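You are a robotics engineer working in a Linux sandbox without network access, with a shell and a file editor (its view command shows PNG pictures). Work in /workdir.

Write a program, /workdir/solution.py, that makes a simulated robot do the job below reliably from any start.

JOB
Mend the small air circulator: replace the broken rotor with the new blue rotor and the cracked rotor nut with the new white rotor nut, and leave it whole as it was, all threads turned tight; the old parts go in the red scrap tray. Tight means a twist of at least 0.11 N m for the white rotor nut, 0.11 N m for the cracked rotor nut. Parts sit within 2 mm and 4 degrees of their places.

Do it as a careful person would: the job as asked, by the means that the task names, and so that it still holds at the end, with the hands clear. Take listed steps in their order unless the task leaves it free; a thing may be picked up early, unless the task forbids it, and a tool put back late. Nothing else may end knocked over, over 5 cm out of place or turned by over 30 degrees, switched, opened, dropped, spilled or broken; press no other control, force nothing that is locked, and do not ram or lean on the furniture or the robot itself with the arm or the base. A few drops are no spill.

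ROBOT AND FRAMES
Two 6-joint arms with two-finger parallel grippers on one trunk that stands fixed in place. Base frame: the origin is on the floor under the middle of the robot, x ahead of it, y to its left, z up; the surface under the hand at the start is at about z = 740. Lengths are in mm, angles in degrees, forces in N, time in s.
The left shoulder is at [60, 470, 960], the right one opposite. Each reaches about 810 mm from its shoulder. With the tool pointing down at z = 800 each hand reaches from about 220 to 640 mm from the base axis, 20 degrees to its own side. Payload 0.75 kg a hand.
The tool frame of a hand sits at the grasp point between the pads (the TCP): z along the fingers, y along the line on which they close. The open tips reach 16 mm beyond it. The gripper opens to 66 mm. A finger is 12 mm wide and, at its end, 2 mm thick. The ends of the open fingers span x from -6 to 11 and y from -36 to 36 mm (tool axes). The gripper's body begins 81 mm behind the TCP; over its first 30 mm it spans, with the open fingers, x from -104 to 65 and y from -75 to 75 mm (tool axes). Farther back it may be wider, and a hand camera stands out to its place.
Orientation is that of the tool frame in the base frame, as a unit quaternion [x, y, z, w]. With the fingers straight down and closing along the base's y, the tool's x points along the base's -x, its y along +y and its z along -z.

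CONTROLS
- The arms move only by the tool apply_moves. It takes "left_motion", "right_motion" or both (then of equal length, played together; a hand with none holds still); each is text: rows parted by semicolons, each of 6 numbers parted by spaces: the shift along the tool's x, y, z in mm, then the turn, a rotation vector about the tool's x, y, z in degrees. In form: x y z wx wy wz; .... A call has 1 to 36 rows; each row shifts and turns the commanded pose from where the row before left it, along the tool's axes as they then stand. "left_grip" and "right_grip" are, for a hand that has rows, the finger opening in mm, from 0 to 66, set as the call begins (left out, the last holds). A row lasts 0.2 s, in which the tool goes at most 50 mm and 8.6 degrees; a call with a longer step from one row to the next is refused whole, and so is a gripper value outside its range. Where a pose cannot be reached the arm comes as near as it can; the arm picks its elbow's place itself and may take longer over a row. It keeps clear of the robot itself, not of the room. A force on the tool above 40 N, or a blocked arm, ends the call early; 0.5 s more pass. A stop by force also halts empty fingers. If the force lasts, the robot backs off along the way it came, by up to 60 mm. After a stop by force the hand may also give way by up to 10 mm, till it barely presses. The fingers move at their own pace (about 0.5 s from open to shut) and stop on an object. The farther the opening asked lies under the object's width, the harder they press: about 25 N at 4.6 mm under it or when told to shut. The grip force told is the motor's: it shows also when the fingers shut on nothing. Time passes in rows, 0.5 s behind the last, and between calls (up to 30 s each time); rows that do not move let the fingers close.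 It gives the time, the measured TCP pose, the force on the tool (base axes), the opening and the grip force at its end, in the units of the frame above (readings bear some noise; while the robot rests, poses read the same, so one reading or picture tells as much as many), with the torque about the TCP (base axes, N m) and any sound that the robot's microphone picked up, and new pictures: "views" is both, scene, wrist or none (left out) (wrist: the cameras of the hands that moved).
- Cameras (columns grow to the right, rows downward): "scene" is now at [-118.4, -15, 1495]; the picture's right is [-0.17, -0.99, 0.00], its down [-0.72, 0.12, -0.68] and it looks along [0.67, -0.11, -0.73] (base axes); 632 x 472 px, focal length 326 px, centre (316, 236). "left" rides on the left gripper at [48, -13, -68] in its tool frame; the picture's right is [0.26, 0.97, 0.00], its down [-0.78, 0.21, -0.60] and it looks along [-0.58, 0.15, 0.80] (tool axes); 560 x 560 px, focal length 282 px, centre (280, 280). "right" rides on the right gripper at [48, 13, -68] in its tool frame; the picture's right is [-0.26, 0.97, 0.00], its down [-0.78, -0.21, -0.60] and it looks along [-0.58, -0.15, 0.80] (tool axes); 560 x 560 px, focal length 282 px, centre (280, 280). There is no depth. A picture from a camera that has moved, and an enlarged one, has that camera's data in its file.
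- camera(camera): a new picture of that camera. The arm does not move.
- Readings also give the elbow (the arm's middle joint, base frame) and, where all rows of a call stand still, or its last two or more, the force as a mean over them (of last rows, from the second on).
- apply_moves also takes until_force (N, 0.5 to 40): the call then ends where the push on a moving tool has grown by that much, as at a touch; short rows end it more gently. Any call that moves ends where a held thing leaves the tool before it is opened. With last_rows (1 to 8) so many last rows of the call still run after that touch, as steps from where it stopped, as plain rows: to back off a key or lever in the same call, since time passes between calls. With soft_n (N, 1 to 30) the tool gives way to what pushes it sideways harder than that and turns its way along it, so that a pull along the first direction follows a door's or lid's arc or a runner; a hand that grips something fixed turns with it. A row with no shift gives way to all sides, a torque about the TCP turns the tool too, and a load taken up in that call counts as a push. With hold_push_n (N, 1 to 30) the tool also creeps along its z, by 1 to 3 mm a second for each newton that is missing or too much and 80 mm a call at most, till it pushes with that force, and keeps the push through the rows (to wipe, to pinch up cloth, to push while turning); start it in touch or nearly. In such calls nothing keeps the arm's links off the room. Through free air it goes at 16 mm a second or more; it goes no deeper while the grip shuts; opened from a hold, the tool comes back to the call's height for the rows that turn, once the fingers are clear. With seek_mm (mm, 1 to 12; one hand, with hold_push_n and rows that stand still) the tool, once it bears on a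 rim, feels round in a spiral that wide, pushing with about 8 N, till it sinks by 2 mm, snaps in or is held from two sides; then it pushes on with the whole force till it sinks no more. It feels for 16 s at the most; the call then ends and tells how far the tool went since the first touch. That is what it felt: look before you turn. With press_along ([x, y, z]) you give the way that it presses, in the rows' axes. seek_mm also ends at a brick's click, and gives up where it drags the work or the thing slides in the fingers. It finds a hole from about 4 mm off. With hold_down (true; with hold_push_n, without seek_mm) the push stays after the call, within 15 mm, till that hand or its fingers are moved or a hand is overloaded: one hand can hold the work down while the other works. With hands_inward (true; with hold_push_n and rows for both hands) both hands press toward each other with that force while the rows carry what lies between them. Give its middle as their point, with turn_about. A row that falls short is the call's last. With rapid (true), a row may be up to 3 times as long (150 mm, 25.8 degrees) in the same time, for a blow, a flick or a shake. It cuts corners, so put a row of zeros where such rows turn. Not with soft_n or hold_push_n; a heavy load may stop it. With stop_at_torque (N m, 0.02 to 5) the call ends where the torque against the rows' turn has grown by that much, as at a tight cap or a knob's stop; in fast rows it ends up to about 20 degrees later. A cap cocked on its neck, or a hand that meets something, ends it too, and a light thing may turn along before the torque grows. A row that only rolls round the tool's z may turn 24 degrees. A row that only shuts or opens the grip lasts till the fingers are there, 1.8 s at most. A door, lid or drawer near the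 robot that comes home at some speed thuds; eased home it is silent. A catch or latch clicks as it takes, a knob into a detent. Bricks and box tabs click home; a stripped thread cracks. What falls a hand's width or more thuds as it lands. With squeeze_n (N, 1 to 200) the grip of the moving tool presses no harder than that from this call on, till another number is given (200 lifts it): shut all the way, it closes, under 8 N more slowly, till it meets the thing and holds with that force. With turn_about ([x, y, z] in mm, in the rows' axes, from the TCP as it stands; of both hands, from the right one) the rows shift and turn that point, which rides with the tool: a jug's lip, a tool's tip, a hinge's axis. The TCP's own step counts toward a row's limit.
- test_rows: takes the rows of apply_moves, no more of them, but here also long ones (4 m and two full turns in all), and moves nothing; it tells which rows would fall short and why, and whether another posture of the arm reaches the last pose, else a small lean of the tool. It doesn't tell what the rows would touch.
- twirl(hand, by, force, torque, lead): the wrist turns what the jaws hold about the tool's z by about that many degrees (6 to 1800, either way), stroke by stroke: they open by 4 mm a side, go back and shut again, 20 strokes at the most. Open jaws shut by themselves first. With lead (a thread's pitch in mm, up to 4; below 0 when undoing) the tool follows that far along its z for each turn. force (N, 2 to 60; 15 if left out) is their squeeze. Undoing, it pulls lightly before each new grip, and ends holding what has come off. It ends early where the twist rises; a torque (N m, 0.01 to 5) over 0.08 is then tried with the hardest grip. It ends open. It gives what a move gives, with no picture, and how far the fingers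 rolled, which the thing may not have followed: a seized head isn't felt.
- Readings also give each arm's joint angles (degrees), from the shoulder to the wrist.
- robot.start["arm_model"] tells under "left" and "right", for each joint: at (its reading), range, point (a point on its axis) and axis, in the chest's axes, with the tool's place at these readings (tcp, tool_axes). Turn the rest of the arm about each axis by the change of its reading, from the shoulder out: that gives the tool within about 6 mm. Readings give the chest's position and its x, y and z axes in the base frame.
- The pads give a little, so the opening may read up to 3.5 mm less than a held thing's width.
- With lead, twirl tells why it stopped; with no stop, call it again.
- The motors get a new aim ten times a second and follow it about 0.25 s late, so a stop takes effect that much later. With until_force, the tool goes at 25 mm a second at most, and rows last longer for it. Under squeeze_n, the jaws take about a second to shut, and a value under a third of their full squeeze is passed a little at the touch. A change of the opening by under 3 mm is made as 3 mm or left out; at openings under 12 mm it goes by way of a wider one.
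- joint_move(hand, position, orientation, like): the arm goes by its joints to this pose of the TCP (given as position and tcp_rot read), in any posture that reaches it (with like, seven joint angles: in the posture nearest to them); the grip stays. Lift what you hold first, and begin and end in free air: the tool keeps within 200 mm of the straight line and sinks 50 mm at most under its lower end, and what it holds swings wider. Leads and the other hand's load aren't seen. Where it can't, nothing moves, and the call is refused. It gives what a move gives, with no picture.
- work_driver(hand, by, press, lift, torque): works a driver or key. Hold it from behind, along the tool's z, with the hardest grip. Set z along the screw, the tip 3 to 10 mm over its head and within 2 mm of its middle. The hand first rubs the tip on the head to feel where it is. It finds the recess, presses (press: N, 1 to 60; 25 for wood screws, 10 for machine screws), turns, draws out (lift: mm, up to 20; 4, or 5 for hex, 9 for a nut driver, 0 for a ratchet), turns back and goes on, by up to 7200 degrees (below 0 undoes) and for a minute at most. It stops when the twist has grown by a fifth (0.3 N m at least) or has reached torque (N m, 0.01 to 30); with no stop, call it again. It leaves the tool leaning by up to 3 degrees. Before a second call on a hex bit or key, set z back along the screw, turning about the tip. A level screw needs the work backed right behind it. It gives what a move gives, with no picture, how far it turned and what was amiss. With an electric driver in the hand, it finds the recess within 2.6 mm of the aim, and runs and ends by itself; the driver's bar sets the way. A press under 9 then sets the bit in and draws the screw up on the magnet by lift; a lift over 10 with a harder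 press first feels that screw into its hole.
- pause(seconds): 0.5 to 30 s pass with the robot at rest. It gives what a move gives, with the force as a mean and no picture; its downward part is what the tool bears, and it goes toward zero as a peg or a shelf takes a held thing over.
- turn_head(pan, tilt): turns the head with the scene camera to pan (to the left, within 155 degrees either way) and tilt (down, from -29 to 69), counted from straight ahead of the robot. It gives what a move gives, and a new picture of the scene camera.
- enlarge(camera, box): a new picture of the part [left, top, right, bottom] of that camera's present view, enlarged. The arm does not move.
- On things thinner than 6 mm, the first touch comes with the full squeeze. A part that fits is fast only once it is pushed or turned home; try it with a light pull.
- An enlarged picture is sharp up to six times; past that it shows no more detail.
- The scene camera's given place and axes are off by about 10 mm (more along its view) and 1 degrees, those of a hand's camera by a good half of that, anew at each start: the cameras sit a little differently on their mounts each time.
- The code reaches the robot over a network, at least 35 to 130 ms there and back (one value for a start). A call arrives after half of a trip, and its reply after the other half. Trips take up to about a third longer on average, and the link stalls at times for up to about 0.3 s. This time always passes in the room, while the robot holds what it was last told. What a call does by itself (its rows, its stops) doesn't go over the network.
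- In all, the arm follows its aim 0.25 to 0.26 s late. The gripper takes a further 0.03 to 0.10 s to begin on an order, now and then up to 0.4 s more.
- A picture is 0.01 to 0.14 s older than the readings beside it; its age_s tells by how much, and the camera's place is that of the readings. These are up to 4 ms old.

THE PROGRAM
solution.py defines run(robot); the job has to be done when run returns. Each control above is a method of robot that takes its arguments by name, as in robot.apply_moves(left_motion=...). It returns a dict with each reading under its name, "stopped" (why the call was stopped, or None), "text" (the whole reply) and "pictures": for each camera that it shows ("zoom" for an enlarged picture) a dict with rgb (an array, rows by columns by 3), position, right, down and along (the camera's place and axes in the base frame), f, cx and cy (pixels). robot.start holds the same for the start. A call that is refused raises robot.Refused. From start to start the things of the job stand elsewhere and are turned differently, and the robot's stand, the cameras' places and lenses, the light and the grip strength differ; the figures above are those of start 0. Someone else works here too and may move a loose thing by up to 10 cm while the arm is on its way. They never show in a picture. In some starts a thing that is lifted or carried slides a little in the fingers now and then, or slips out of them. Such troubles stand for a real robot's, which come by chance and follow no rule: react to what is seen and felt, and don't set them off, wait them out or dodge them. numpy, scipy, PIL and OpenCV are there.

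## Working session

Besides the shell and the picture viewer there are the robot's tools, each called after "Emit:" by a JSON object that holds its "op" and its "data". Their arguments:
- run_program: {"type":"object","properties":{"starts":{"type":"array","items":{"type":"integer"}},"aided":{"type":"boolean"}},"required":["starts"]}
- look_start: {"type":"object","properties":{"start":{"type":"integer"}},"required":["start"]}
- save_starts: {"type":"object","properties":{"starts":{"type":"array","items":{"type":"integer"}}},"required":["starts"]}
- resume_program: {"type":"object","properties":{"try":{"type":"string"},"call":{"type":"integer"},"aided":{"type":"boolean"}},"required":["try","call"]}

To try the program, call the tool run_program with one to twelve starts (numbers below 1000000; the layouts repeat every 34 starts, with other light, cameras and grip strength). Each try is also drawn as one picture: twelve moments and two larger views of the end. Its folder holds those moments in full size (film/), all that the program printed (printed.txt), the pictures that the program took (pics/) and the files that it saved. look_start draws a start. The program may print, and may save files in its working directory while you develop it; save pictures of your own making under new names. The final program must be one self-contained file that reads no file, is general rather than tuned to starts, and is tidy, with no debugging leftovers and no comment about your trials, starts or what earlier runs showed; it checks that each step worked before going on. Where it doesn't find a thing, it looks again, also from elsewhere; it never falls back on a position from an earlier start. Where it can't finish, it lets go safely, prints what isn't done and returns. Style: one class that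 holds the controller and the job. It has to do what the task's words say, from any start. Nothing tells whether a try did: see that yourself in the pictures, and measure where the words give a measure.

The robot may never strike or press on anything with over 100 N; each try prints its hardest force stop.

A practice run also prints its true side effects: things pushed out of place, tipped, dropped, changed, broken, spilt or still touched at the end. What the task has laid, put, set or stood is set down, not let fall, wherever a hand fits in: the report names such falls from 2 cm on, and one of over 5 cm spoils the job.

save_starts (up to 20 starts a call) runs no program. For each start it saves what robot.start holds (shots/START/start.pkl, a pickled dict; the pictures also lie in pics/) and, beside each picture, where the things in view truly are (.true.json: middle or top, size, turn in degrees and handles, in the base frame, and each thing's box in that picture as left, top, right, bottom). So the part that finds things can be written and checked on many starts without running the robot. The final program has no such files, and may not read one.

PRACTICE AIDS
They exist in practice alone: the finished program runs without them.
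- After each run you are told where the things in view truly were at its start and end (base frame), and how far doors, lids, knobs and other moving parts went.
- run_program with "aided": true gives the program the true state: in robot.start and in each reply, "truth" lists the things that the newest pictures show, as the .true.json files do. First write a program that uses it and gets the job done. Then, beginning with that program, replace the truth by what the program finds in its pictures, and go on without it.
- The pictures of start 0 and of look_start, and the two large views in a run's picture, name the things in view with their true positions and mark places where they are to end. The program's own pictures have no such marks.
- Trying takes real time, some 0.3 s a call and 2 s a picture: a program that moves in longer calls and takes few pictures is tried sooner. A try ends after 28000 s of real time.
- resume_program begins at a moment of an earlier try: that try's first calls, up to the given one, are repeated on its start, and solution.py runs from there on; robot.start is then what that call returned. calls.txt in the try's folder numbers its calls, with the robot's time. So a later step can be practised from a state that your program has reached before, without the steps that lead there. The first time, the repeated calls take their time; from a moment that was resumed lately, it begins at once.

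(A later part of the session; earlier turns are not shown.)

```bash
cd /workdir; cat > dev/a4.py <<'EOF'
import pickle,sys,numpy as np
L=pickle.load(open('runs/006_start0/log.pkl','rb'))
for i in list(range(15+160,15+192))+list(range(15+128,15+160)):
    n,k,r,t=L[i];print(i,k['right_motion'][:48].ljust(48),r['right_joint angles'],r['right_position'],r['right_ft_torque'],r['right_wrist_force'])
EOF
python3 dev/a4.py
```

```text
175 -0.0000 -0.0002 0.0000 0.0001 -0.0000 0.1000     [31.0, 21.5, 0.0, 77.3, -0.1, 82.0, 0.7] [453.9, -234.2, 971.4] [-0.05, -0.03, 0.0] [2.4, 1.6, -0.5]
176 -0.0000 -0.0002 0.0000 0.0001 -0.0000 0.1000     [31.0, 21.5, 0.0, 77.3, -0.1, 82.0, 0.7] [453.8, -234.0, 971.4] [0.0, -0.05, 0.04] [1.2, 1.3, -1.3]
177 -0.0000 -0.0002 0.0000 0.0001 -0.0000 0.1000     [31.0, 21.5, 0.0, 77.3, -0.1, 82.0, 0.7] [453.8, -234.0, 971.4] [-0.04, -0.01, 0.03] [3.5, 1.0, -0.5]
178 -0.0000 -0.0002 0.0000 0.0001 -0.0000 0.1000     [31.0, 21.5, 0.0, 77.3, -0.1, 82.0, 0.7] [453.8, -234.0, 971.4] [-0.04, 0.03, 0.05] [2.9, 1.4, 0.2]
179 -0.0000 -0.0002 0.0000 0.0001 -0.0000 0.1000     [31.0, 21.5, 0.0, 77.3, -0.1, 82.0, 0.7] [453.8, -234.0, 971.4] [-0.04, 0.01, 0.04] [3.0, 2.8, -0.4]
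180 -0.0000 -0.0002 0.0000 0.0001 -0.0000 0.1000     [31.0, 21.5, 0.0, 77.3, -0.1, 82.0, 0.7] [453.8, -234.0, 971.4] [-0.05, 0.02, 0.03] [2.8, 1.4, -0.2]
181 -0.0000 -0.0002 0.0000 0.0001 -0.0000 0.1000     [31.0, 21.5, 0.0, 77.3, 0.0, 81.9, 1.1] [453.9, -233.6, 971.5] [-0.02, 0.05, 0.1] [5.5, 3.6, -0.4]
182 -0.0000 -0.0002 0.0000 0.0001 -0.0000 0.1000     [31.0, 21.5, 0.0, 77.3, 0.0, 81.9, 1.1] [453.9, -233.6, 971.5] [-0.04, 0.04, 0.06] [4.9, 4.4, -0.3]
183 -0.0000 -0.0002 0.0000 0.0001 -0.0000 0.1000     [31.0, 21.5, 0.0, 77.3, 0.0, 81.9, 1.1] [453.9, -233.6, 971.5] [-0.03, 0.01, 0.11] [4.4, 2.3, 0.6]
184 -0.0000 -0.0002 0.0000 0.0001 -0.0000 0.1000     [31.0, 21.5, 0.0, 77.3, 0.0, 81.9, 1.1] [453.9, -233.6, 971.5] [-0.02, -0.03, 0.06] [2.3, 2.0, -1.7]
185 -0.0000 -0.0002 0.0000 0.0001 -0.0000 0.1000     [31.0, 21.5, 0.0, 77.3, 0.0, 81.9, 1.1] [453.9, -233.6, 971.5] [-0.03, -0.02, 0.09] [1.4, 2.5, -0.4]
186 -0.0000 -0.0002 0.0000 0.0001 -0.0000 0.1000     [31.0, 21.5, 0.0, 77.3, -0.1, 82.2, 1.6] [453.2, -234.6, 971.5] [0.05, -0.02, 0.05] [-0.2, -0.4, -1.4]
187 -0.0000 -0.0002 0.0000 0.0001 -0.0000 0.1000     [31.0, 21.5, 0.0, 77.3, -0.1, 82.2, 1.7] [453.3, -234.7, 971.5] [0.05, -0.02, 0.05] [-0.2, -0.4, -2.7]
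188 -0.0000 -0.0002 0.0000 0.0001 -0.0000 0.1000     [31.0, 21.5, 0.0, 77.3, -0.1, 82.2, 1.7] [453.3, -234.7, 971.5] [0.06, -0.01, 0.09] [0.4, -0.1, -1.6]
189 -0.0000 -0.0002 0.0000 0.0001 -0.0000 0.1000     [31.0, 21.5, 0.0, 77.3, -0.1, 82.2, 1.7] [453.3, -234.7, 971.5] [0.07, -0.05, 0.11] [0.3, 0.3, -1.1]
190 -0.0000 -0.0002 0.0000 0.0001 -0.0000 0.1000     [31.0, 21.5, 0.0, 77.3, -0.1, 82.2, 1.7] [453.3, -234.7, 971.5] [0.06, -0.05, 0.01] [0.1, 0.1, -0.8]
191 0.0000 0.0002 -0.0000 -0.0001 0.0000 -0.1000     [31.0, 21.5, 0.0, 77.3, -0.1, 82.2, 1.7] [453.3, -234.7, 971.5] [0.05, -0.01, 0.07] [0.4, -1.2, -1.7]
192 0.0000 0.0002 -0.0000 -0.0001 0.0000 -0.1000     [31.0, 21.5, 0.0, 77.3, -0.1, 82.2, 1.7] [453.3, -234.7, 971.5] [0.04, -0.01, 0.04] [0.4, -0.3, -1.5]
193 0.0000 0.0002 -0.0000 -0.0001 0.0000 -0.1000     [31.0, 21.5, 0.0, 77.3, -0.1, 82.2, 1.7] [453.3, -234.7, 971.5] [0.04, 0.0, 0.06] [-0.6, -1.2, -1.8]
194 0.0000 0.0002 -0.0000 -0.0001 0.0000 -0.1000     [31.0, 21.5, 0.0, 77.3, -0.1, 82.2, 1.7] [453.3, -234.7, 971.5] [0.06, -0.04, 0.05] [0.6, -0.5, -1.5]
195 0.0000 0.0002 -0.0000 -0.0001 0.0000 -0.1000     [31.0, 21.5, 0.0, 77.3, -0.1, 82.2, 1.7] [453.3, -234.7, 971.5] [0.04, -0.02, 0.04] [0.3, -0.5, -1.7]
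196 0.0000 0.0002 -0.0000 -0.0001 0.0000 -0.1000     [31.0, 21.5, 0.0, 77.3, -0.1, 82.2, 1.7] [453.3, -234.7, 971.5] [0.06, -0.06, 0.08] [0.1, 0.1, -1.1]
197 0.0000 0.0002 -0.0000 -0.0001 0.0000 -0.1000     [31.0, 21.5, 0.0, 77.3, -0.1, 82.2, 1.7] [453.2, -234.5, 971.5] [0.0, -0.03, -0.02] [0.8, 0.4, -0.6]
198 0.0000 0.0002 -0.0000 -0.0001 0.0000 -0.1000     [31.0, 21.5, 0.0, 77.3, -0.1, 82.2, 1.7] [453.1, -234.5, 971.5] [-0.02, -0.04, -0.04] [0.0, 1.1, -1.4]
199 0.0000 0.0002 -0.0000 -0.0001 0.0000 -0.1000     [31.0, 21.5, 0.0, 77.3, -0.1, 82.2, 1.7] [453.1, -234.5, 971.5] [0.0, -0.03, -0.02] [0.6, 1.3, -0.9]
200 0.0000 0.0002 -0.0000 -0.0001 0.0000 -0.1000     [31.0, 21.5, 0.0, 77.3, -0.1, 82.2, 1.7] [453.1, -234.5, 971.5] [0.01, -0.05, -0.04] [0.7, 1.6, -0.3]
201 0.0000 0.0002 -0.0000 -0.0001 0.0000 -0.1000     [31.0, 21.5, 0.0, 77.3, -0.2, 81.8, 1.5] [454.6, -234.0, 971.6] [-0.01, 0.1, -0.12] [5.0, 3.4, -0.4]
202 0.0000 0.0002 -0.0000 -0.0001 0.0000 -0.1000     [31.0, 21.5, 0.0, 77.3, -0.2, 81.8, 1.5] [454.6, -234.0, 971.6] [0.03, 0.05, -0.07] [4.9, 2.3, 0.9]
203 0.0000 0.0002 -0.0000 -0.0001 0.0000 -0.1000     [31.0, 21.5, 0.0, 77.3, -0.2, 81.8, 1.5] [454.6, -234.0, 971.6] [0.02, 0.07, -0.05] [5.0, 2.8, 0.9]
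204 0.0000 0.0002 -0.0000 -0.0001 0.0000 -0.1000     [31.0, 21.5, 0.0, 77.3, -0.2, 81.8, 1.5] [454.6, -234.0, 971.6] [0.03, 0.05, -0.07] [5.2, 2.6, 0.2]
205 0.0000 0.0002 -0.0000 -0.0001 0.0000 -0.1000     [31.0, 21.5, 0.0, 77.3, -0.2, 81.8, 1.5] [454.6, -234.0, 971.6] [0.03, 0.03, -0.06] [5.0, 3.3, 0.5]
206 0.0000 0.0002 -0.0000 -0.0001 0.0000 -0.1000     [31.0, 21.5, 0.0, 77.3, -0.2, 81.8, 1.5] [454.6, -234.0, 971.6] [0.0, 0.04, -0.04] [5.1, 2.5, 0.0]
143 0.2091 -0.0027 -0.0002 0.0008 0.0600 -0.0000     [31.0, 21.5, 0.0, 77.5, 0.3, 81.8, 0.7] [453.3, -232.8, 970.6] [-0.01, 0.04, -0.05] [4.1, 2.3, -0.3]
144 0.2091 -0.0027 -0.0002 0.0008 0.0600 -0.0000     [31.0, 21.5, 0.0, 77.5, 0.1, 82.2, 0.7] [452.3, -234.3, 970.6] [0.07, -0.02, -0.07] [0.6, 0.1, -0.4]
145 0.2091 -0.0027 -0.0002 0.0008 0.0600 -0.0000     [31.0, 21.5, 0.0, 77.5, 0.1, 82.2, 0.7] [452.3, -234.3, 970.6] [0.03, -0.04, -0.04] [-0.7, 0.1, -0.7]
146 0.2091 -0.0027 -0.0002 0.0008 0.0600 -0.0000     [31.0, 21.5, 0.0, 77.5, 0.1, 82.2, 0.7] [452.3, -234.3, 970.6] [0.04, 0.0, -0.06] [-0.1, -0.2, -1.9]
147 0.2091 -0.0027 -0.0002 0.0008 0.0600 -0.0000     [31.0, 21.5, 0.0, 77.5, 0.1, 82.2, 0.7] [452.3, -234.3, 970.6] [0.03, 0.01, -0.06] [2.9, 1.8, -0.4]
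148 0.2091 -0.0027 -0.0002 0.0008 0.0600 -0.0000     [31.0, 21.5, 0.0, 77.5, 0.1, 82.2, 0.7] [452.3, -234.3, 970.6] [-0.01, 0.01, -0.04] [2.5, 3.2, 0.0]
149 0.2091 -0.0027 -0.0002 0.0008 0.0600 -0.0000     [31.0, 21.5, 0.0, 77.5, 0.1, 82.2, 0.7] [452.3, -234.3, 970.6] [0.06, 0.0, -0.03] [3.4, 2.2, -1.0]
150 0.2091 -0.0027 -0.0002 0.0008 0.0600 -0.0000     [31.0, 21.5, 0.0, 77.5, 0.1, 82.2, 0.7] [452.3, -234.3, 970.6] [0.02, 0.04, -0.02] [3.5, 2.3, -0.6]
151 0.2091 -0.0027 -0.0002 0.0008 0.0600 -0.0000     [31.0, 21.5, 0.0, 77.5, 0.0, 82.7, 0.7] [451.0, -235.2, 970.6] [0.04, -0.04, -0.04] [-2.1, -0.3, -3.0]
152 0.2091 -0.0027 -0.0002 0.0008 0.0600 -0.0000     [31.0, 21.5, 0.0, 77.5, 0.0, 82.7, 0.7] [451.0, -235.3, 970.6] [0.01, 0.01, -0.01] [1.5, 0.9, -1.6]
153 0.2091 -0.0027 -0.0002 0.0008 0.0600 -0.0000     [31.0, 21.5, 0.0, 77.5, 0.0, 82.7, 0.7] [451.0, -235.3, 970.6] [-0.01, 0.04, -0.07] [1.0, 1.4, -2.4]
154 0.2091 -0.0027 -0.0002 0.0008 0.0600 -0.0000     [31.0, 21.5, 0.0, 77.5, 0.0, 82.7, 0.7] [451.0, -235.3, 970.6] [0.05, 0.01, 0.0] [2.1, 0.7, -2.1]
155 0.2091 -0.0027 -0.0002 0.0008 0.0600 -0.0000     [31.0, 21.5, 0.0, 77.5, 0.0, 82.7, 0.7] [451.0, -235.3, 970.6] [0.02, 0.05, 0.03] [2.1, 2.0, -0.9]
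156 0.2091 -0.0027 -0.0002 0.0008 0.0600 -0.0000     [31.0, 21.5, 0.0, 77.5, 0.0, 82.7, 0.7] [451.0, -235.3, 970.6] [0.01, 0.02, -0.03] [2.4, 1.5, -1.2]
157 0.2091 -0.0027 -0.0002 0.0008 0.0600 -0.0000     [31.0, 21.5, 0.0, 77.5, 0.0, 82.5, 0.7] [451.5, -234.9, 970.6] [-0.02, 0.06, -0.04] [4.0, 2.8, -0.5]
158 0.2091 -0.0027 -0.0002 0.0008 0.0600 -0.0000     [31.0, 21.5, 0.0, 77.5, -0.1, 82.7, 0.7] [451.1, -235.7, 970.6] [0.07, -0.03, 0.02] [1.5, -0.4, -1.2]
159 -0.2091 0.0027 -0.0000 -0.0008 -0.0600 0.0000    [31.0, 21.5, 0.0, 77.5, -0.1, 82.7, 0.7] [451.3, -236.0, 970.7] [0.08, -0.03, 0.01] [0.7, 1.2, -1.4]
160 -0.2091 0.0027 -0.0000 -0.0008 -0.0600 0.0000    [31.0, 21.5, 0.0, 77.5, -0.1, 82.9, 0.7] [450.9, -236.3, 970.7] [0.09, -0.01, -0.04] [1.1, 1.2, -1.8]
161 -0.2091 0.0027 -0.0000 -0.0008 -0.0600 0.0000    [31.0, 21.5, 0.0, 77.5, -0.1, 82.9, 0.7] [450.8, -236.3, 970.8] [0.06, -0.04, 0.0] [0.8, 0.7, -1.8]
162 -0.2091 0.0027 -0.0000 -0.0008 -0.0600 0.0000    [31.0, 21.5, 0.0, 77.5, -0.1, 82.9, 0.7] [450.8, -236.3, 970.8] [0.07, -0.03, -0.04] [-0.1, 0.5, -0.4]
163 -0.2091 0.0027 -0.0000 -0.0008 -0.0600 0.0000    [31.0, 21.5, 0.0, 77.3, -0.1, 83.0, 0.7] [450.7, -236.3, 971.4] [0.05, -0.02, 0.0] [-2.0, -2.3, -3.3]
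164 -0.2091 0.0027 -0.0000 -0.0008 -0.0600 0.0000    [31.0, 21.5, 0.0, 77.3, -0.1, 83.0, 0.7] [450.7, -236.3, 971.4] [0.04, -0.05, 0.0] [-2.4, -0.3, -2.8]
165 -0.2091 0.0027 -0.0000 -0.0008 -0.0600 0.0000    [31.0, 21.5, 0.0, 77.3, -0.2, 82.7, 0.7] [451.8, -235.9, 971.3] [0.02, 0.05, -0.02] [1.0, -0.3, -1.3]
166 -0.2091 0.0027 -0.0000 -0.0008 -0.0600 0.0000    [31.0, 21.5, 0.0, 77.3, -0.2, 82.7, 0.7] [451.8, -235.9, 971.3] [0.0, 0.09, -0.04] [1.0, 0.7, -1.3]
167 -0.2091 0.0027 -0.0000 -0.0008 -0.0600 0.0000    [31.0, 21.5, 0.0, 77.3, -0.2, 82.7, 0.7] [451.8, -235.9, 971.3] [-0.01, 0.09, -0.02] [2.1, 1.6, -1.5]
168 -0.2091 0.0027 -0.0000 -0.0008 -0.0600 0.0000    [31.0, 21.5, 0.0, 77.3, -0.2, 82.7, 0.7] [451.8, -235.9, 971.3] [0.02, 0.05, 0.0] [1.0, -0.1, -1.2]
169 -0.2091 0.0027 -0.0000 -0.0008 -0.0600 0.0000    [31.0, 21.5, 0.0, 77.3, -0.3, 82.7, 0.7] [451.8, -235.9, 971.3] [-0.02, 0.04, -0.01] [0.1, 0.3, -1.8]
170 -0.2091 0.0027 -0.0000 -0.0008 -0.0600 0.0000    [31.0, 21.5, 0.0, 77.3, -0.1, 82.0, 0.7] [453.8, -234.3, 971.4] [-0.05, 0.01, -0.04] [4.8, 2.3, 0.0]
171 -0.2091 0.0027 -0.0000 -0.0008 -0.0600 0.0000    [31.0, 21.5, 0.0, 77.3, -0.1, 82.0, 0.7] [453.9, -234.2, 971.4] [-0.06, 0.06, -0.05] [5.0, 3.1, -0.3]
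172 -0.2091 0.0027 -0.0000 -0.0008 -0.0600 0.0000    [31.0, 21.5, 0.0, 77.3, -0.1, 82.0, 0.7] [453.9, -234.2, 971.4] [-0.1, 0.01, -0.05] [4.8, 4.1, 0.3]
173 -0.2091 0.0027 -0.0000 -0.0008 -0.0600 0.0000    [31.0, 21.5, 0.0, 77.3, -0.1, 82.0, 0.7] [453.9, -234.2, 971.4] [-0.04, 0.03, -0.05] [4.4, 3.4, 0.3]
174 -0.2091 0.0027 -0.0000 -0.0008 -0.0600 0.0000    [31.0, 21.5, 0.0, 77.3, -0.1, 82.0, 0.7] [453.9, -234.2, 971.4] [-0.05, 0.0, 0.05] [2.4, 2.0, 0.2]
```

```bash
cd /workdir && ls && ls dev runs && cat dev/logger.py dev/core0.py
```

```text
dev
mont.py
pics
runs
shots
solution.py
start0
dev:
a1.py
a2.py
a3.py
a4.py
base.py
core0.py
e1.py
e2.py
e3.py
e4.py
fan0.pkl
fan0.py
fing.pkl
fing.py
kin.py
logger.py
t.py
vis0.py

runs:
003_start0
004_start0
005_start0
005_start1
005_start3
005_start5
006_start0
006_start3
007_start0
import pickle, numpy as np, time
class Logged:
    """Development wrapper: records every call and reply."""
    def __init__(self, robot):
        self._r=robot; self.start=robot.start; self.Refused=robot.Refused
        self.log=[('start',{},self._strip(robot.start),None)]; self.tag=None
    def _strip(self,r):
        d=dict(r)
        if d.get('pictures'): d['pictures']={c:{k:v for k,v in p.items() if k!='rgb'} for c,p in d['pictures'].items()}
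        return d
    def __getattr__(self,n):
        f=getattr(self._r,n)
        def g(**k):
            r=f(**k); self.log.append((n,k,self._strip(r),self.tag)); return r
        return g
    def save(self): pickle.dump(self.log,open('log.pkl','wb'))
import numpy as np, cv2
from types import SimpleNamespace
from scipy.spatial.transform import Rotation as Rot
np.set_printoptions(precision=2,suppress=True,linewidth=200)
JOINTS=[0,1,3,4,5,6]
inv=np.linalg.inv
norm=np.linalg.norm
def frame(p=(0,0,0),R=np.eye(3)):
    T=np.eye(4);T[:3,:3]=R;T[:3,3]=p;return T
def spin(v): return cv2.Rodrigues(np.radians(np.asarray(v,float)))[0]
def nudge(x): return frame(x[:3],spin(x[3:6]))
def unnudge(T): return np.r_[T[:3,3],Rot.from_matrix(T[:3,:3]).as_rotvec(degrees=True)]
def carry(T,P): return np.asarray(P,float)@T[:3,:3].T+T[:3,3]
DOWN=np.diag([-1.,1,-1])
def aim(p,az,tilt=0,roll=0): return frame(p,spin([0,0,az])@spin([0,-tilt,0])@spin([0,0,roll])@DOWN)
class Core:
    def __init__(s,robot):
        s.robot=robot; s.now=robot.start; s.arms={}
        chest=frame([0,0,round(s.now['chest position'][2])])
        for h in ('left','right'):
            m=s.now['arm_model'][h]; ax=np.array(m['axis'])[JOINTS]
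            a=SimpleNamespace(name=h,at=np.array(m['at'])[JOINTS],axes=ax/norm(ax,axis=1)[:,None],points=carry(chest,m['point'])[JOINTS],
                tool=chest@frame(m['tcp'],Rot.from_matrix(np.array(m['tool_axes']).T).as_matrix()),friction=np.array([.27,.55,.55,.1,.2,.35]),slack=np.zeros(6))
            s.arms[h]=a; a.q=s.joints(a); a.command=a.q+[0,-.85,-.5,0,0,0]
        s.left,s.right=s.arms['left'],s.arms['right']
    def fk(s,a,q,jac=False):
        T=np.eye(4);A=[];P=[]
        for ax,p,d in zip(a.axes,a.points,q-a.at):
            A.append(T[:3,:3]@ax);P.append(carry(T,p));R=spin(ax*d);T=T@frame(p-R@p,R)
        T=T@a.tool
        return (T,np.vstack([np.cross(A,T[:3,3]-P).T,np.transpose(A)])) if jac else T
    def ik(s,a,T,q):
        q=np.array(q,float)
        for i in range(60):
            T0,J=s.fk(a,q,True)
            d=np.degrees(np.linalg.solve(J,np.r_[T[:3,3]-T0[:3,3],Rot.from_matrix(T[:3,:3]@T0[:3,:3].T).as_rotvec()]));m=np.abs(d).max()
            q+=d*min(1,10/max(m,1e-9));q[2]=max(q[2],14)
            if m<1e-3:return q
        return None
    def joints(s,a):
        q=np.array(s.now[a.name+'_joint angles'])[JOINTS]
        f=s.ik(a,frame(s.now[a.name+'_position'],Rot.from_quat(s.now[a.name+'_tcp_rot']).as_matrix()),q)
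        return q if f is None or np.abs(f-q).max()>.3 else f
    def call(s,n,**k):
        r=getattr(s.robot,n)(**k)
        if 'right_position' in r:
            s.now=r
            for a in s.arms.values(): a.q=s.joints(a)
        return r
    def play(s,a,path,**k):
        rows=[];T=s.fk(a,a.command)
        for q in path:
            N=s.fk(a,q);rows.append(' '.join('%.4f'%v for v in unnudge(inv(T)@N)));T=N
            a.slack=np.clip(a.slack+(q-a.command)/a.friction,-1,1);a.command=q
        if 'grip' in k:k[a.name+'_grip']=k.pop('grip')
        return s.call('apply_moves',**{a.name+'_motion':';'.join(rows)},**k)
    def sweep(s,a,q,n=None,**k):
        d=unnudge(inv(s.fk(a,a.command))@s.fk(a,q))
        n=n or int(max(1,np.sqrt(norm(d[:3])/1.5),norm(d[:3])/18,np.abs(q-a.command).max()/3.5)+.5)
        t=np.arange(1,n+1)/n;t=(1-np.cos(np.pi*t))/2;path=[a.command+(q-a.command)*u for u in t]
        for i in range(0,n,36): r=s.play(a,path[i:i+36],**k)
        return r
    def step(s,a,q,dead=0,**k):
        e=q-a.q;e=np.where(np.abs(e)>dead,e,0)
        return s.sweep(a,a.command+e+a.friction*(np.sign(e)-a.slack)*(e!=0),**k)
    def seed(s,a,T):
        p=T[:3,3]-T[:3,2]*200-a.points[1];az=np.degrees(np.arctan2(p[1],p[0]))*a.axes[0][2]
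        q=np.array([az,15,0,0,70,0.]);q[2]=80
        R=s.fk(a,q)[:3,:3].T@T[:3,:3];q[5]=np.degrees(np.arctan2(R[1,0],R[0,0]))*np.sign(a.axes[5]@a.tool[:3,2])
        return s.ik(a,T,q)
def run(robot):
    import sys
    r=Logged(robot); out=sys.stdout; sys.stdout=open('out.txt','w')
    try: main(r)
    finally: r.save(); sys.stdout.close(); sys.stdout=out
```

```bash
cd /workdir && cat dev/vis0.py dev/fan0.py dev/kin.py
```

```text
import numpy as np, cv2, pickle, json, glob
from scipy.spatial.transform import Rotation as Rot
from scipy import ndimage as ndi
from PIL import Image
np.set_printoptions(precision=2,suppress=True,linewidth=200)
def frame(p=(0,0,0),R=np.eye(3)):
    T=np.eye(4);T[:3,:3]=R;T[:3,3]=p;return T
def nudge(x): return frame(x[:3],Rot.from_rotvec(np.radians(x[3:6])).as_matrix())
def unnudge(T): return np.r_[T[:3,3],Rot.from_matrix(T[:3,:3]).as_rotvec(degrees=True)]
def carry(T,P): return np.asarray(P)@T[:3,:3].T+T[:3,3]
inv=np.linalg.inv
def campose(p): return frame(p['position'],Rot.from_matrix(np.array([p['right'],p['down'],p['along']]).T).as_matrix())
def proj(pic,Pc): return Pc[...,:2]/Pc[...,2:]*pic['f']+[pic['cx'],pic['cy']]
def nominal(h):
    s=1 if h=='right' else -1
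    return frame([47.7,s*13.5,-68.4],Rot.from_euler('ZYX',[90+s*14.87,0,-36.62],degrees=True).as_matrix())
def sample(img,uv):
    return cv2.remap(img,(uv[...,0]-.5).astype(np.float32),(uv[...,1]-.5).astype(np.float32),cv2.INTER_LINEAR,borderMode=cv2.BORDER_REPLICATE)
def load_run(d):
    """list of (index, call name, args, reply, tag, camera, picture)"""
    L=pickle.load(open(d+'/log.pkl','rb')); out=[]
    files={}
    for f in sorted(glob.glob(d+'/pics/*.png')):
        j=json.load(open(f[:-4]+'.json')); files.setdefault((f[:-4].split('_')[-1],tuple(j['position']),j['f'],j['cx'],j['cy'],j.get('age_s')),[]).append(f)
    last=None
    for i,(n,k,r,tag) in enumerate(L):
        if 'right_position' in r: last=r
        for c,p in (r.get('pictures') or {}).items():
            f=files[(c,tuple(float(v) for v in p['position']),p['f'],p['cx'],p['cy'],p.get('age_s'))].pop(0)
            p=dict(p);p['file']=f;p['read']=last;p['call']=i;p['cam']=k.get('camera',c) if c=='zoom' else c;p['tag']=tag
            out.append(p)
    return out
def rgb(p): return p['rgb'] if 'rgb' in p else np.array(Image.open(p['file']).convert('RGB'))
from vis0 import *
import sys
CH={'white':(1/3,1/3,1/3),'orange':(1,0,-1),'teal':(-1,1,0),'blue':(-1,0,1),'dark':(-1/3,-1/3,-1/3),'red':(1,-1,0)}
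def chans(im):
    im=cv2.GaussianBlur(im.astype(np.float32),(0,0),.6)
    sub=im[::4,::4].reshape(-1,3);l=sub.mean(1);sat=(sub.max(1)-sub.min(1))/(l+1)
    k=(sat<np.percentile(sat[l>70],30))&(l>70)&(l<200);g=np.median(sub[k],0);im=im/g
    return {k:im@np.array(v,np.float32) for k,v in CH.items()}
def ring(c,r,z,n=48):
    a=np.arange(n)*2*np.pi/n;e=np.c_[np.cos(a),np.sin(a),0*a]
    return e*r+[c[0],c[1],z],np.c_[-e[:,1],e[:,0],0*a],e
names=['rimr','rimz','pinr','pinz','piny','hubr','hubz','hx','hy1','hy2','hr','hz','bx0','bx1','by0','bz','hubr2','hubz2']
g0=np.array([82,851,8.5,865,92,20,883,-130,-190,-240,3,761,-185,145,-310,749,18,885.])
sg=np.array([1,3,.5,1,.01,2,2,10,10,10,1,1,1,1,1,.01,2,.3])
def model(g,cam):
    G=dict(zip(names,g));F=[]
    def add(ch,P,T,O,keep=None):
        if keep is not None:
            v=cam[:3,3]-P;v[:,2]=0;v/=np.linalg.norm(v,axis=1)[:,None];k=((v*O).sum(1)*keep>0.15)
        else:k=np.ones(len(P),bool)
        F.append((ch,P,T,O,k))
    add('white',*ring((0,0),G['rimr'],G['rimz'],120))
    for s in (1,-1): add('orange',*ring((0,s*G['piny']),G['pinr'],G['pinz'],24),keep=-1)
    add('teal',*ring((0,0),G['hubr2'],G['hubz2'],48),keep=-1)
    for y in (G['hy1'],G['hy2']): add('dark',*ring((G['hx'],y),G['hr'],G['hz'],12))
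    t=np.linspace(-300,430,60);o=np.ones((60,1))
    add('dark',np.c_[G['bx1']*o,t,G['bz']*o],o*[0,1,0],o*[1,0,0])
    t=np.linspace(-175,135,30);o=np.ones((30,1))
    add('dark',np.c_[t,G['by0']*o,G['bz']*o],o*[1,0,0],o*[0,-1,0])
    return F
def spot(img,pic,cam,c,r,search):
    Pc=carry(inv(cam),c);u=proj(pic,Pc);rp=r*pic['f']/Pc[2]
    if Pc[2]<20 or u.min()<10 or u.max()>550:return None
    R=cv2.GaussianBlur(img,(0,0),rp*.6)-cv2.GaussianBlur(img,(0,0),rp*1.5)
    yy,xx=np.mgrid[:R.shape[0],:R.shape[1]];R=np.where(np.hypot(xx-u[0],yy-u[1])<search,R,-9)
    k=np.unravel_index(R.argmax(),R.shape);return np.array([k[1]+.5,k[0]+.5]),R.max()
def edges(C,pic,cam,F,r):
    out=[];Ti=inv(cam)
    for ch,P,T,O,k in F:
        Pc=carry(Ti,P);u=proj(pic,Pc);t=proj(pic,carry(Ti,P+T*.01))-u;t/=np.linalg.norm(t,axis=1)[:,None];n=np.c_[-t[:,1],t[:,0]]
        n*=np.sign(((proj(pic,carry(Ti,P+O*.01))-u)*n).sum(1))[:,None]
        s=np.arange(-r-3,r+3.01,.5);uv=np.clip(u[:,None]+n[:,None]*s[None,:,None],-9,999);prof=sample(C[ch],uv);lum=sample(C['white'],uv)
        d=prof[:,:-4]-prof[:,4:];d=d[:,4:-4];j=d.argmax(1)+6
        dd=-np.gradient(prof,axis=1);idx=j[:,None]+np.arange(-3,4);w=np.maximum(np.take_along_axis(dd,idx,1),0)**2+1e-9
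        e=(w*s[idx]).sum(1)/w.sum(1)
        ok=k&(d.max(1)>.08)&(u>4).all(1)&(u<556).all(1)&(Pc[:,2]>20)
        if len(P)>12: ok&=lum.min(1)>.5
        out.append((u+n*e[:,None],n,ok))
    return [np.concatenate(a) for a in zip(*out)]
def solve(res,x,sig,sc,x0=None):
    x0=np.zeros(len(x)) if x0 is None else x0
    for i in range(5):
        r=res(x);J=np.array([(res(x+np.eye(len(x))[k]*1e-3)-r)/1e-3 for k in range(len(x))]).T
        W=1/(1+(r/sc)**2)/sc**2/3;H=J.T@(J*W[:,None])+np.diag(1/sig**2)
        x=x-np.linalg.solve(H,J.T@(W*r)+(x-x0)/sig**2)
    return x,H
FAN={0:(470,-235),1:(420,-85),3:(420,-185),5:(470,-135)}
if __name__=='__main__':
  D=[];g=g0.copy()
  for s in FAN:
    for p in load_run(f'runs/005_start{s}'):
        if p['cam']!='right' or p['call']<3 or p['call']>29: continue
        C=chans(rgb(p));cam0=frame([-FAN[s][0],-FAN[s][1],0])@campose(p)
        S=[(c,spot(C[ch],p,cam0,np.array(c,float),r,55)) for ch,c,r in [('orange',(0,92,863),9),('orange',(0,-92,863),9),('teal',(0,0,883),20),('blue',(50,174,770),50)]]
        S=[(c,a[0]) for c,a in S if a is not None and a[1]>.12]
        if len(S)<2: continue
        x,_=solve(lambda x:(proj(p,carry(inv(cam0@nudge(x)),np.array([c for c,a in S])))-np.array([a for c,a in S])).ravel(),np.zeros(6),np.array([8,8,8,3,3,3.]),4)
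        D.append(dict(s=s,p=p,C={k:C[k] for k in ('white','dark','orange','teal')},cam0=cam0,x=x))
  for r in (12,9,9,6,6,4,4,3,2,2):
    Hg=np.diag(1/sg**2);bg=(g-g0)/sg**2;sc=max(.35,r/6)
    for d in D:
        cam=d['cam0']@nudge(d['x']);e,n,ok=edges(d['C'],d['p'],cam,model(g,cam),r)
        def res(x,gg=g,P=None):
            P=np.vstack([f[1] for f in model(gg,cam)]) if P is None else P
            return ((proj(d['p'],carry(inv(d['cam0']@nudge(x)),P[ok]))-e[ok])*n[ok]).sum(1)
        P=np.vstack([f[1] for f in model(g,cam)])
        d['x'],H=solve(lambda x:res(x,P=P),d['x'],np.array([10,10,10,4,4,4.]),sc);r0=res(d['x']);d['q']=(ok.sum(),np.mean(np.abs(r0)<.7));d['H']=H;d['e']=e[ok]
        if d['q'][1]>.6 or (r>6 and np.mean(np.abs(r0)<2)>.5):
            Jx=np.array([(res(d['x']+np.eye(6)[k]*1e-3,P=P)-r0)/1e-3 for k in range(6)]).T;Jg=np.array([(res(d['x'],g+np.eye(len(g))[k]*1e-3)-r0)/1e-3 for k in range(len(g))]).T
            W=1/(1+(r0/sc)**2)/sc**2/3;B=Jg.T@(Jx*W[:,None]);sx=np.array([10,10,10,4,4,4.]);H=Jx.T@(Jx*W[:,None])+np.diag(sx**-2);bx=Jx.T@(W*r0)+d['x']/sx**2;Hg=Hg+Jg.T@(Jg*W[:,None])-B@inv(H)@B.T;bg=bg+Jg.T@(W*r0)-B@inv(H)@bx;d['B']=inv(H)@B.T
        else: d['B']=None
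    dg=-np.linalg.solve(Hg,bg);g=g+dg
    for d in D:
        if d['B'] is not None: d['x']=d['x']-d['B']@dg
    print(r,dict(zip(names,np.round(g,2).tolist())),np.median([d['q'] for d in D],0))
  for d in D: d.pop('C')
  pickle.dump((g,D),open('dev/fan0.pkl','wb'))
  W=Image.new('RGB',(1680,1120))
  for k,d in enumerate(D[1::16][:6]):
    im=rgb(d['p']).copy();cam=d['cam0']@nudge(d['x'])
    for f in model(g,cam):
        for u in proj(d['p'],carry(inv(cam),f[1][f[4]])):
            if abs(u).max()<2000: cv2.circle(im,(int(u[0]),int(u[1])),1,(0,255,0),-1)
    W.paste(Image.fromarray(im),(560*(k%3),560*(k//3)))
  W.save('pics/m0.png')
import numpy as np
from scipy.spatial.transform import Rotation as Rot
J6=[0,1,3,4,5,6]
class Kin:
    def __init__(s,start,h):
        m=start['arm_model'][h]; c=np.array(start['chest position'])
        s.at=np.array(m['at'])[J6]; s.pt=np.array(m['point'])[J6]+[0,0,960]
        s.ax=np.array(m['axis'])[J6]; s.ax/=np.linalg.norm(s.ax,axis=1)[:,None]
        s.p0=np.array(m['tcp'])+[0,0,960]; s.R0=Rot.from_matrix(np.array(m['tool_axes']).T).as_matrix()
    def fk(s,q,full=False):
        R=np.eye(3);t=np.zeros(3);A=[];P=[]
        for a,p,d in zip(s.ax,s.pt,np.radians(q-s.at)):
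            A.append(R@a);P.append(R@p+t)
            Ri=Rot.from_rotvec(a*d).as_matrix()
            t=t+R@(p-Ri@p);R=R@Ri
        p=R@s.p0+t;R=R@s.R0
        if not full: return p,R
        A=np.array(A);P=np.array(P)
        return p,R,np.vstack([np.cross(A,p-P).T,A.T]),A,P
    def ik(s,p,R,q):
        q=np.array(q,float)
        for i in range(30):
            p0,R0,J,_,_=s.fk(q,True)
            e=np.r_[p-p0,Rot.from_matrix(R@R0.T).as_rotvec()]
            d=np.degrees(np.linalg.solve(J,e)); m=np.abs(d).max()
            q+=d*min(1,10/max(m,1e-9))
            if m<1e-4:break
        return q
```

View /workdir/start0/pics/000_scene.png

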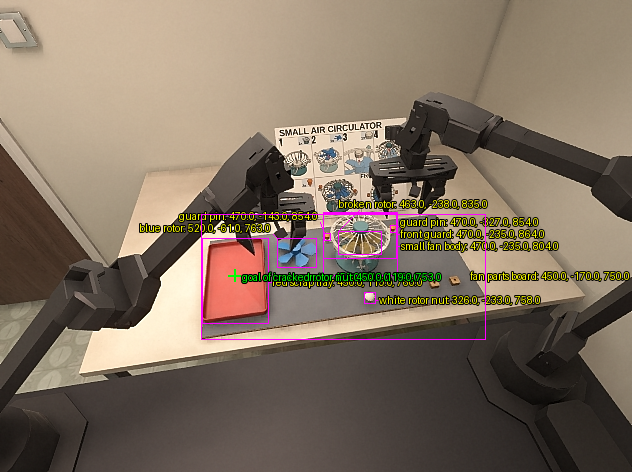

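```bash
cd /workdir && ls runs/003_start0/pics runs/005_start0/pics runs/006_start0/pics | head -150; cat dev/a2.py; cat dev/e2.py; cat dev/e4.py
```

```text
runs/003_start0/pics:
000_left.json
000_left.png
000_right.json
000_right.png
000_scene.json
000_scene.png
004_scene.json
004_scene.png
005_zoom.json
005_zoom.png
006_zoom.json
006_zoom.png
007_zoom.json
007_zoom.png
008_zoom.json
008_zoom.png
009_zoom.json
009_zoom.png
010_right.json
010_right.png
010_scene.json
010_scene.png
011_zoom.json
011_zoom.png
012_right.json
012_right.png
012_scene.json
012_scene.png
013_right.json
013_right.png
013_scene.json
013_scene.png
014_right.json
014_right.png
014_scene.json
014_scene.png
015_right.json
015_right.png
015_scene.json
015_scene.png
016_right.json
016_right.png
016_scene.json
016_scene.png
017_left.json
017_left.png
017_scene.json
017_scene.png
018_left.json
018_left.png
018_scene.json
018_scene.png

runs/005_start0/pics:
000_left.json
000_left.png
000_right.json
000_right.png
000_scene.json
000_scene.png
003_right.json
003_right.png
005_right.json
005_right.png
006_right.json
006_right.png
007_right.json
007_right.png
008_right.json
008_right.png
010_right.json
010_right.png
011_right.json
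011_right.png
012_right.json
012_right.png
014_right.json
014_right.png
015_right.json
015_right.png
016_right.json
016_right.png
018_right.json
018_right.png
019_right.json
019_right.png
021_right.json
021_right.png
022_right.json
022_right.png
023_right.json
023_right.png
025_right.json
025_right.png
026_right.json
026_right.png
027_right.json
027_right.png
029_right.json
029_right.png
030_right.json
030_right.png
031_right.json
031_right.png
033_right.json
033_right.png
034_right.json
034_right.png
038_right.json
038_right.png
039_right.json
039_right.png
040_right.json
040_right.png
041_right.json
041_right.png
043_right.json
043_right.png
044_right.json
044_right.png
045_scene.json
045_scene.png
046_zoom.json
046_zoom.png
048_zoom.json
048_zoom.png

runs/006_start0/pics:
000_left.json
000_left.png
000_right.json
000_right.png
000_scene.json
000_scene.png
281_right.json
281_right.png
282_zoom.json
282_zoom.png
283_right.json
283_right.png
285_right.json
285_right.png
286_right.json
286_right.png
287_right.json
287_right.png
288_zoom.json
288_zoom.png
289_right.json
from vis0 import *
from kin import *
from fan0 import FAN
from scipy.optimize import least_squares
g,D=pickle.load(open('dev/fan0.pkl','rb'))
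for s in FAN:
    L=pickle.load(open(f'runs/005_start{s}/log.pkl','rb'));K=Kin(L[0][2],'right')
    ds=[d for d in D if d['s']==s and d['q'][1]>.75 and d['q'][0]>100]
    for d in ds:
        r=d['p']['read'];q=np.array(r['right_joint angles'])[J6]
        d['true']=frame([*FAN[s],0])@d['cam0']@nudge(d['x'])
        tool=campose(d['p'])@inv(nominal('right'))
        d['q6']=K.ik(tool[:3,3],tool[:3,:3],q); d['dq']=q-np.array(L[d['p']['call']-1][2]['right_joint angles'])[J6]
        p,R,J,A,P=K.fk(d['q6'],True);d['A']=A;d['P']=P
        # gravity torque shape
        m=[(P[1]+P[2])/2,(P[2]+P[4])/2,P[4]+R[:,2]*90];w=[.8,.9,.9]
        d['tg']=np.array([sum(wi*np.cross(mi-P[j],[0,0,-9.81])@A[j]/1000 for k,(mi,wi) in enumerate(zip(m,w)) if j<=[1,3,5][k]) for j in range(6)])
    def pred(v,d):
        q=d['q6']+v[6:12]+v[12:18]*d['tg']+v[18:24]*np.sign(d['dq'])
        p,R=K.fk(q);return nudge(v[24:30])@frame(p,R)@nudge(np.r_[v[:3],0,0,0])@nominal('right')@nudge(np.r_[0,0,0,v[3:6]])
    for name,sig in [('handeye',[8]*3+[1]*3+[1e-3]*24),('offs',[8]*3+[1]*3+[3]*6+[1e-3]*18),('offs+sag',[8]*3+[1]*3+[3]*6+[1]*6+[1e-3]*12),('+backlash',[8]*3+[1]*3+[3]*6+[1]*12+[1e-3]*6),('+base',[8]*3+[1]*3+[3]*6+[1]*12+[10,10,10,1,1,1])]:
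        sig=np.array(sig)
        def err(v): return np.array([unnudge(inv(pred(v,d))@d['true']) for d in ds])
        f=least_squares(lambda v:np.r_[(err(v)/[.5,.5,.5,.15,.15,.15]).ravel(),v/sig],np.zeros(30),loss='soft_l1')
        print(s,len(ds),name,'rms',np.sqrt((err(f.x)**2).mean(0)))
        if name!='handeye': print('      he',f.x[:6],'off',f.x[6:12],'sag',f.x[12:18],'bl',f.x[18:24],f.x[24:] if name=='+base' else '')
    print('vision sigma',np.median([np.sqrt(np.diag(inv(d['H']))) for d in ds],0))
def T(r,name):
    return [np.array(t['centre']) for t in r['truth'] if t['name']==name and 'centre' in t] if isinstance(r['truth'],list) else [np.array(t['centre']) for t in r['truth']['things'] if t['name']==name and 'centre' in t]
def main(r):
    b=B(r); rng=np.random.default_rng(1)
    print(type(r.start['truth']), str(r.start['truth'])[:300])
    fan=T(r.start,'small fan body')[0]
    b.jm('left',[300,330,1000],DOWN)
    b.jm('right',[330,-330,1000],DOWN)
    az=np.degrees(np.arctan2(fan[1]+470,fan[0]-60))
    for i in range(24):
        q=np.r_[fan[:2],950]+rng.uniform(-1,1,3)*[25,25,25]-[20,20,0]
        roll=[0,0,-45,45,-90,90,-130,130][i//3]+rng.uniform(-10,10)
        tilt=[0,10,22][i%3]
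        b.go('right',q+[0,0,tilt],rz(az)@ry(-tilt)@rz(roll)@DOWN,views='wrist',still=1)
    b.go('right',[fan[0]-60,fan[1]-200,900],rz(az)@DOWN)
    b.go('right',[fan[0]-60,fan[1]-200,850],rz(az)@DOWN)
    for g in (66,50,35,20,8,0):
        b.go('right',*b.cmd['right'],grip=g,still=3,views='wrist')
    pic=r.camera(camera='scene')['pictures']['scene']
    d=b.pose('right')[0]+[0,0,70]-pic['position']
    u=pic['cx']+pic['f']*(d@pic['right'])/(d@pic['along']); v=pic['cy']+pic['f']*(d@pic['down'])/(d@pic['along'])
    r.enlarge(camera='scene',box=[int(u-60),int(v-45),int(u+60),int(v+45)])
    b.go('right',b.cmd['right'][0],rz(az-90)@DOWN,grip=66)
    r.enlarge(camera='scene',box=[int(u-60),int(v-45),int(u+60),int(v+45)])
def main(r):
    s=Core(r);a=s.right;rng=np.random.default_rng(0)
    s.step(s.left,s.seed(s.left,aim([330,330,1000],-25)))
    s.step(a,s.seed(a,aim([450,-235,980],30)))
    def jm(q):
        T=s.fk(a,q);a.slack=np.clip(a.slack+(q-a.command)/a.friction,-1,1);a.command=q
        return s.call('joint_move',hand='right',position=T[:3,3].tolist(),orientation=Rot.from_matrix(T[:3,:3]).as_quat().tolist())
    for mode in ('kick2','kick6','jm','plain'):
      for j in (4,3,2,1):
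        for sg in (1,-1):
            s.sweep(a,a.command+np.eye(6)[j]*sg*2,n=3)
            o=[];q0=a.q.copy();t0=s.now['t'];P=[]
            for i in range(12):
                q=a.command+np.eye(6)[j]*sg*.08
                if mode=='jm': jm(q)
                elif mode=='plain': s.play(a,[q]*4)
                else: s.play(a,[q+np.eye(6)[5]*(-1)**i*int(mode[4])])
                o.append(a.q-q0)
            o=np.array(o);print(mode,j,o[:,j],'others',np.abs(np.delete(o,[j,5],1)).max(0),round((s.now['t']-t0)/12,2))
```

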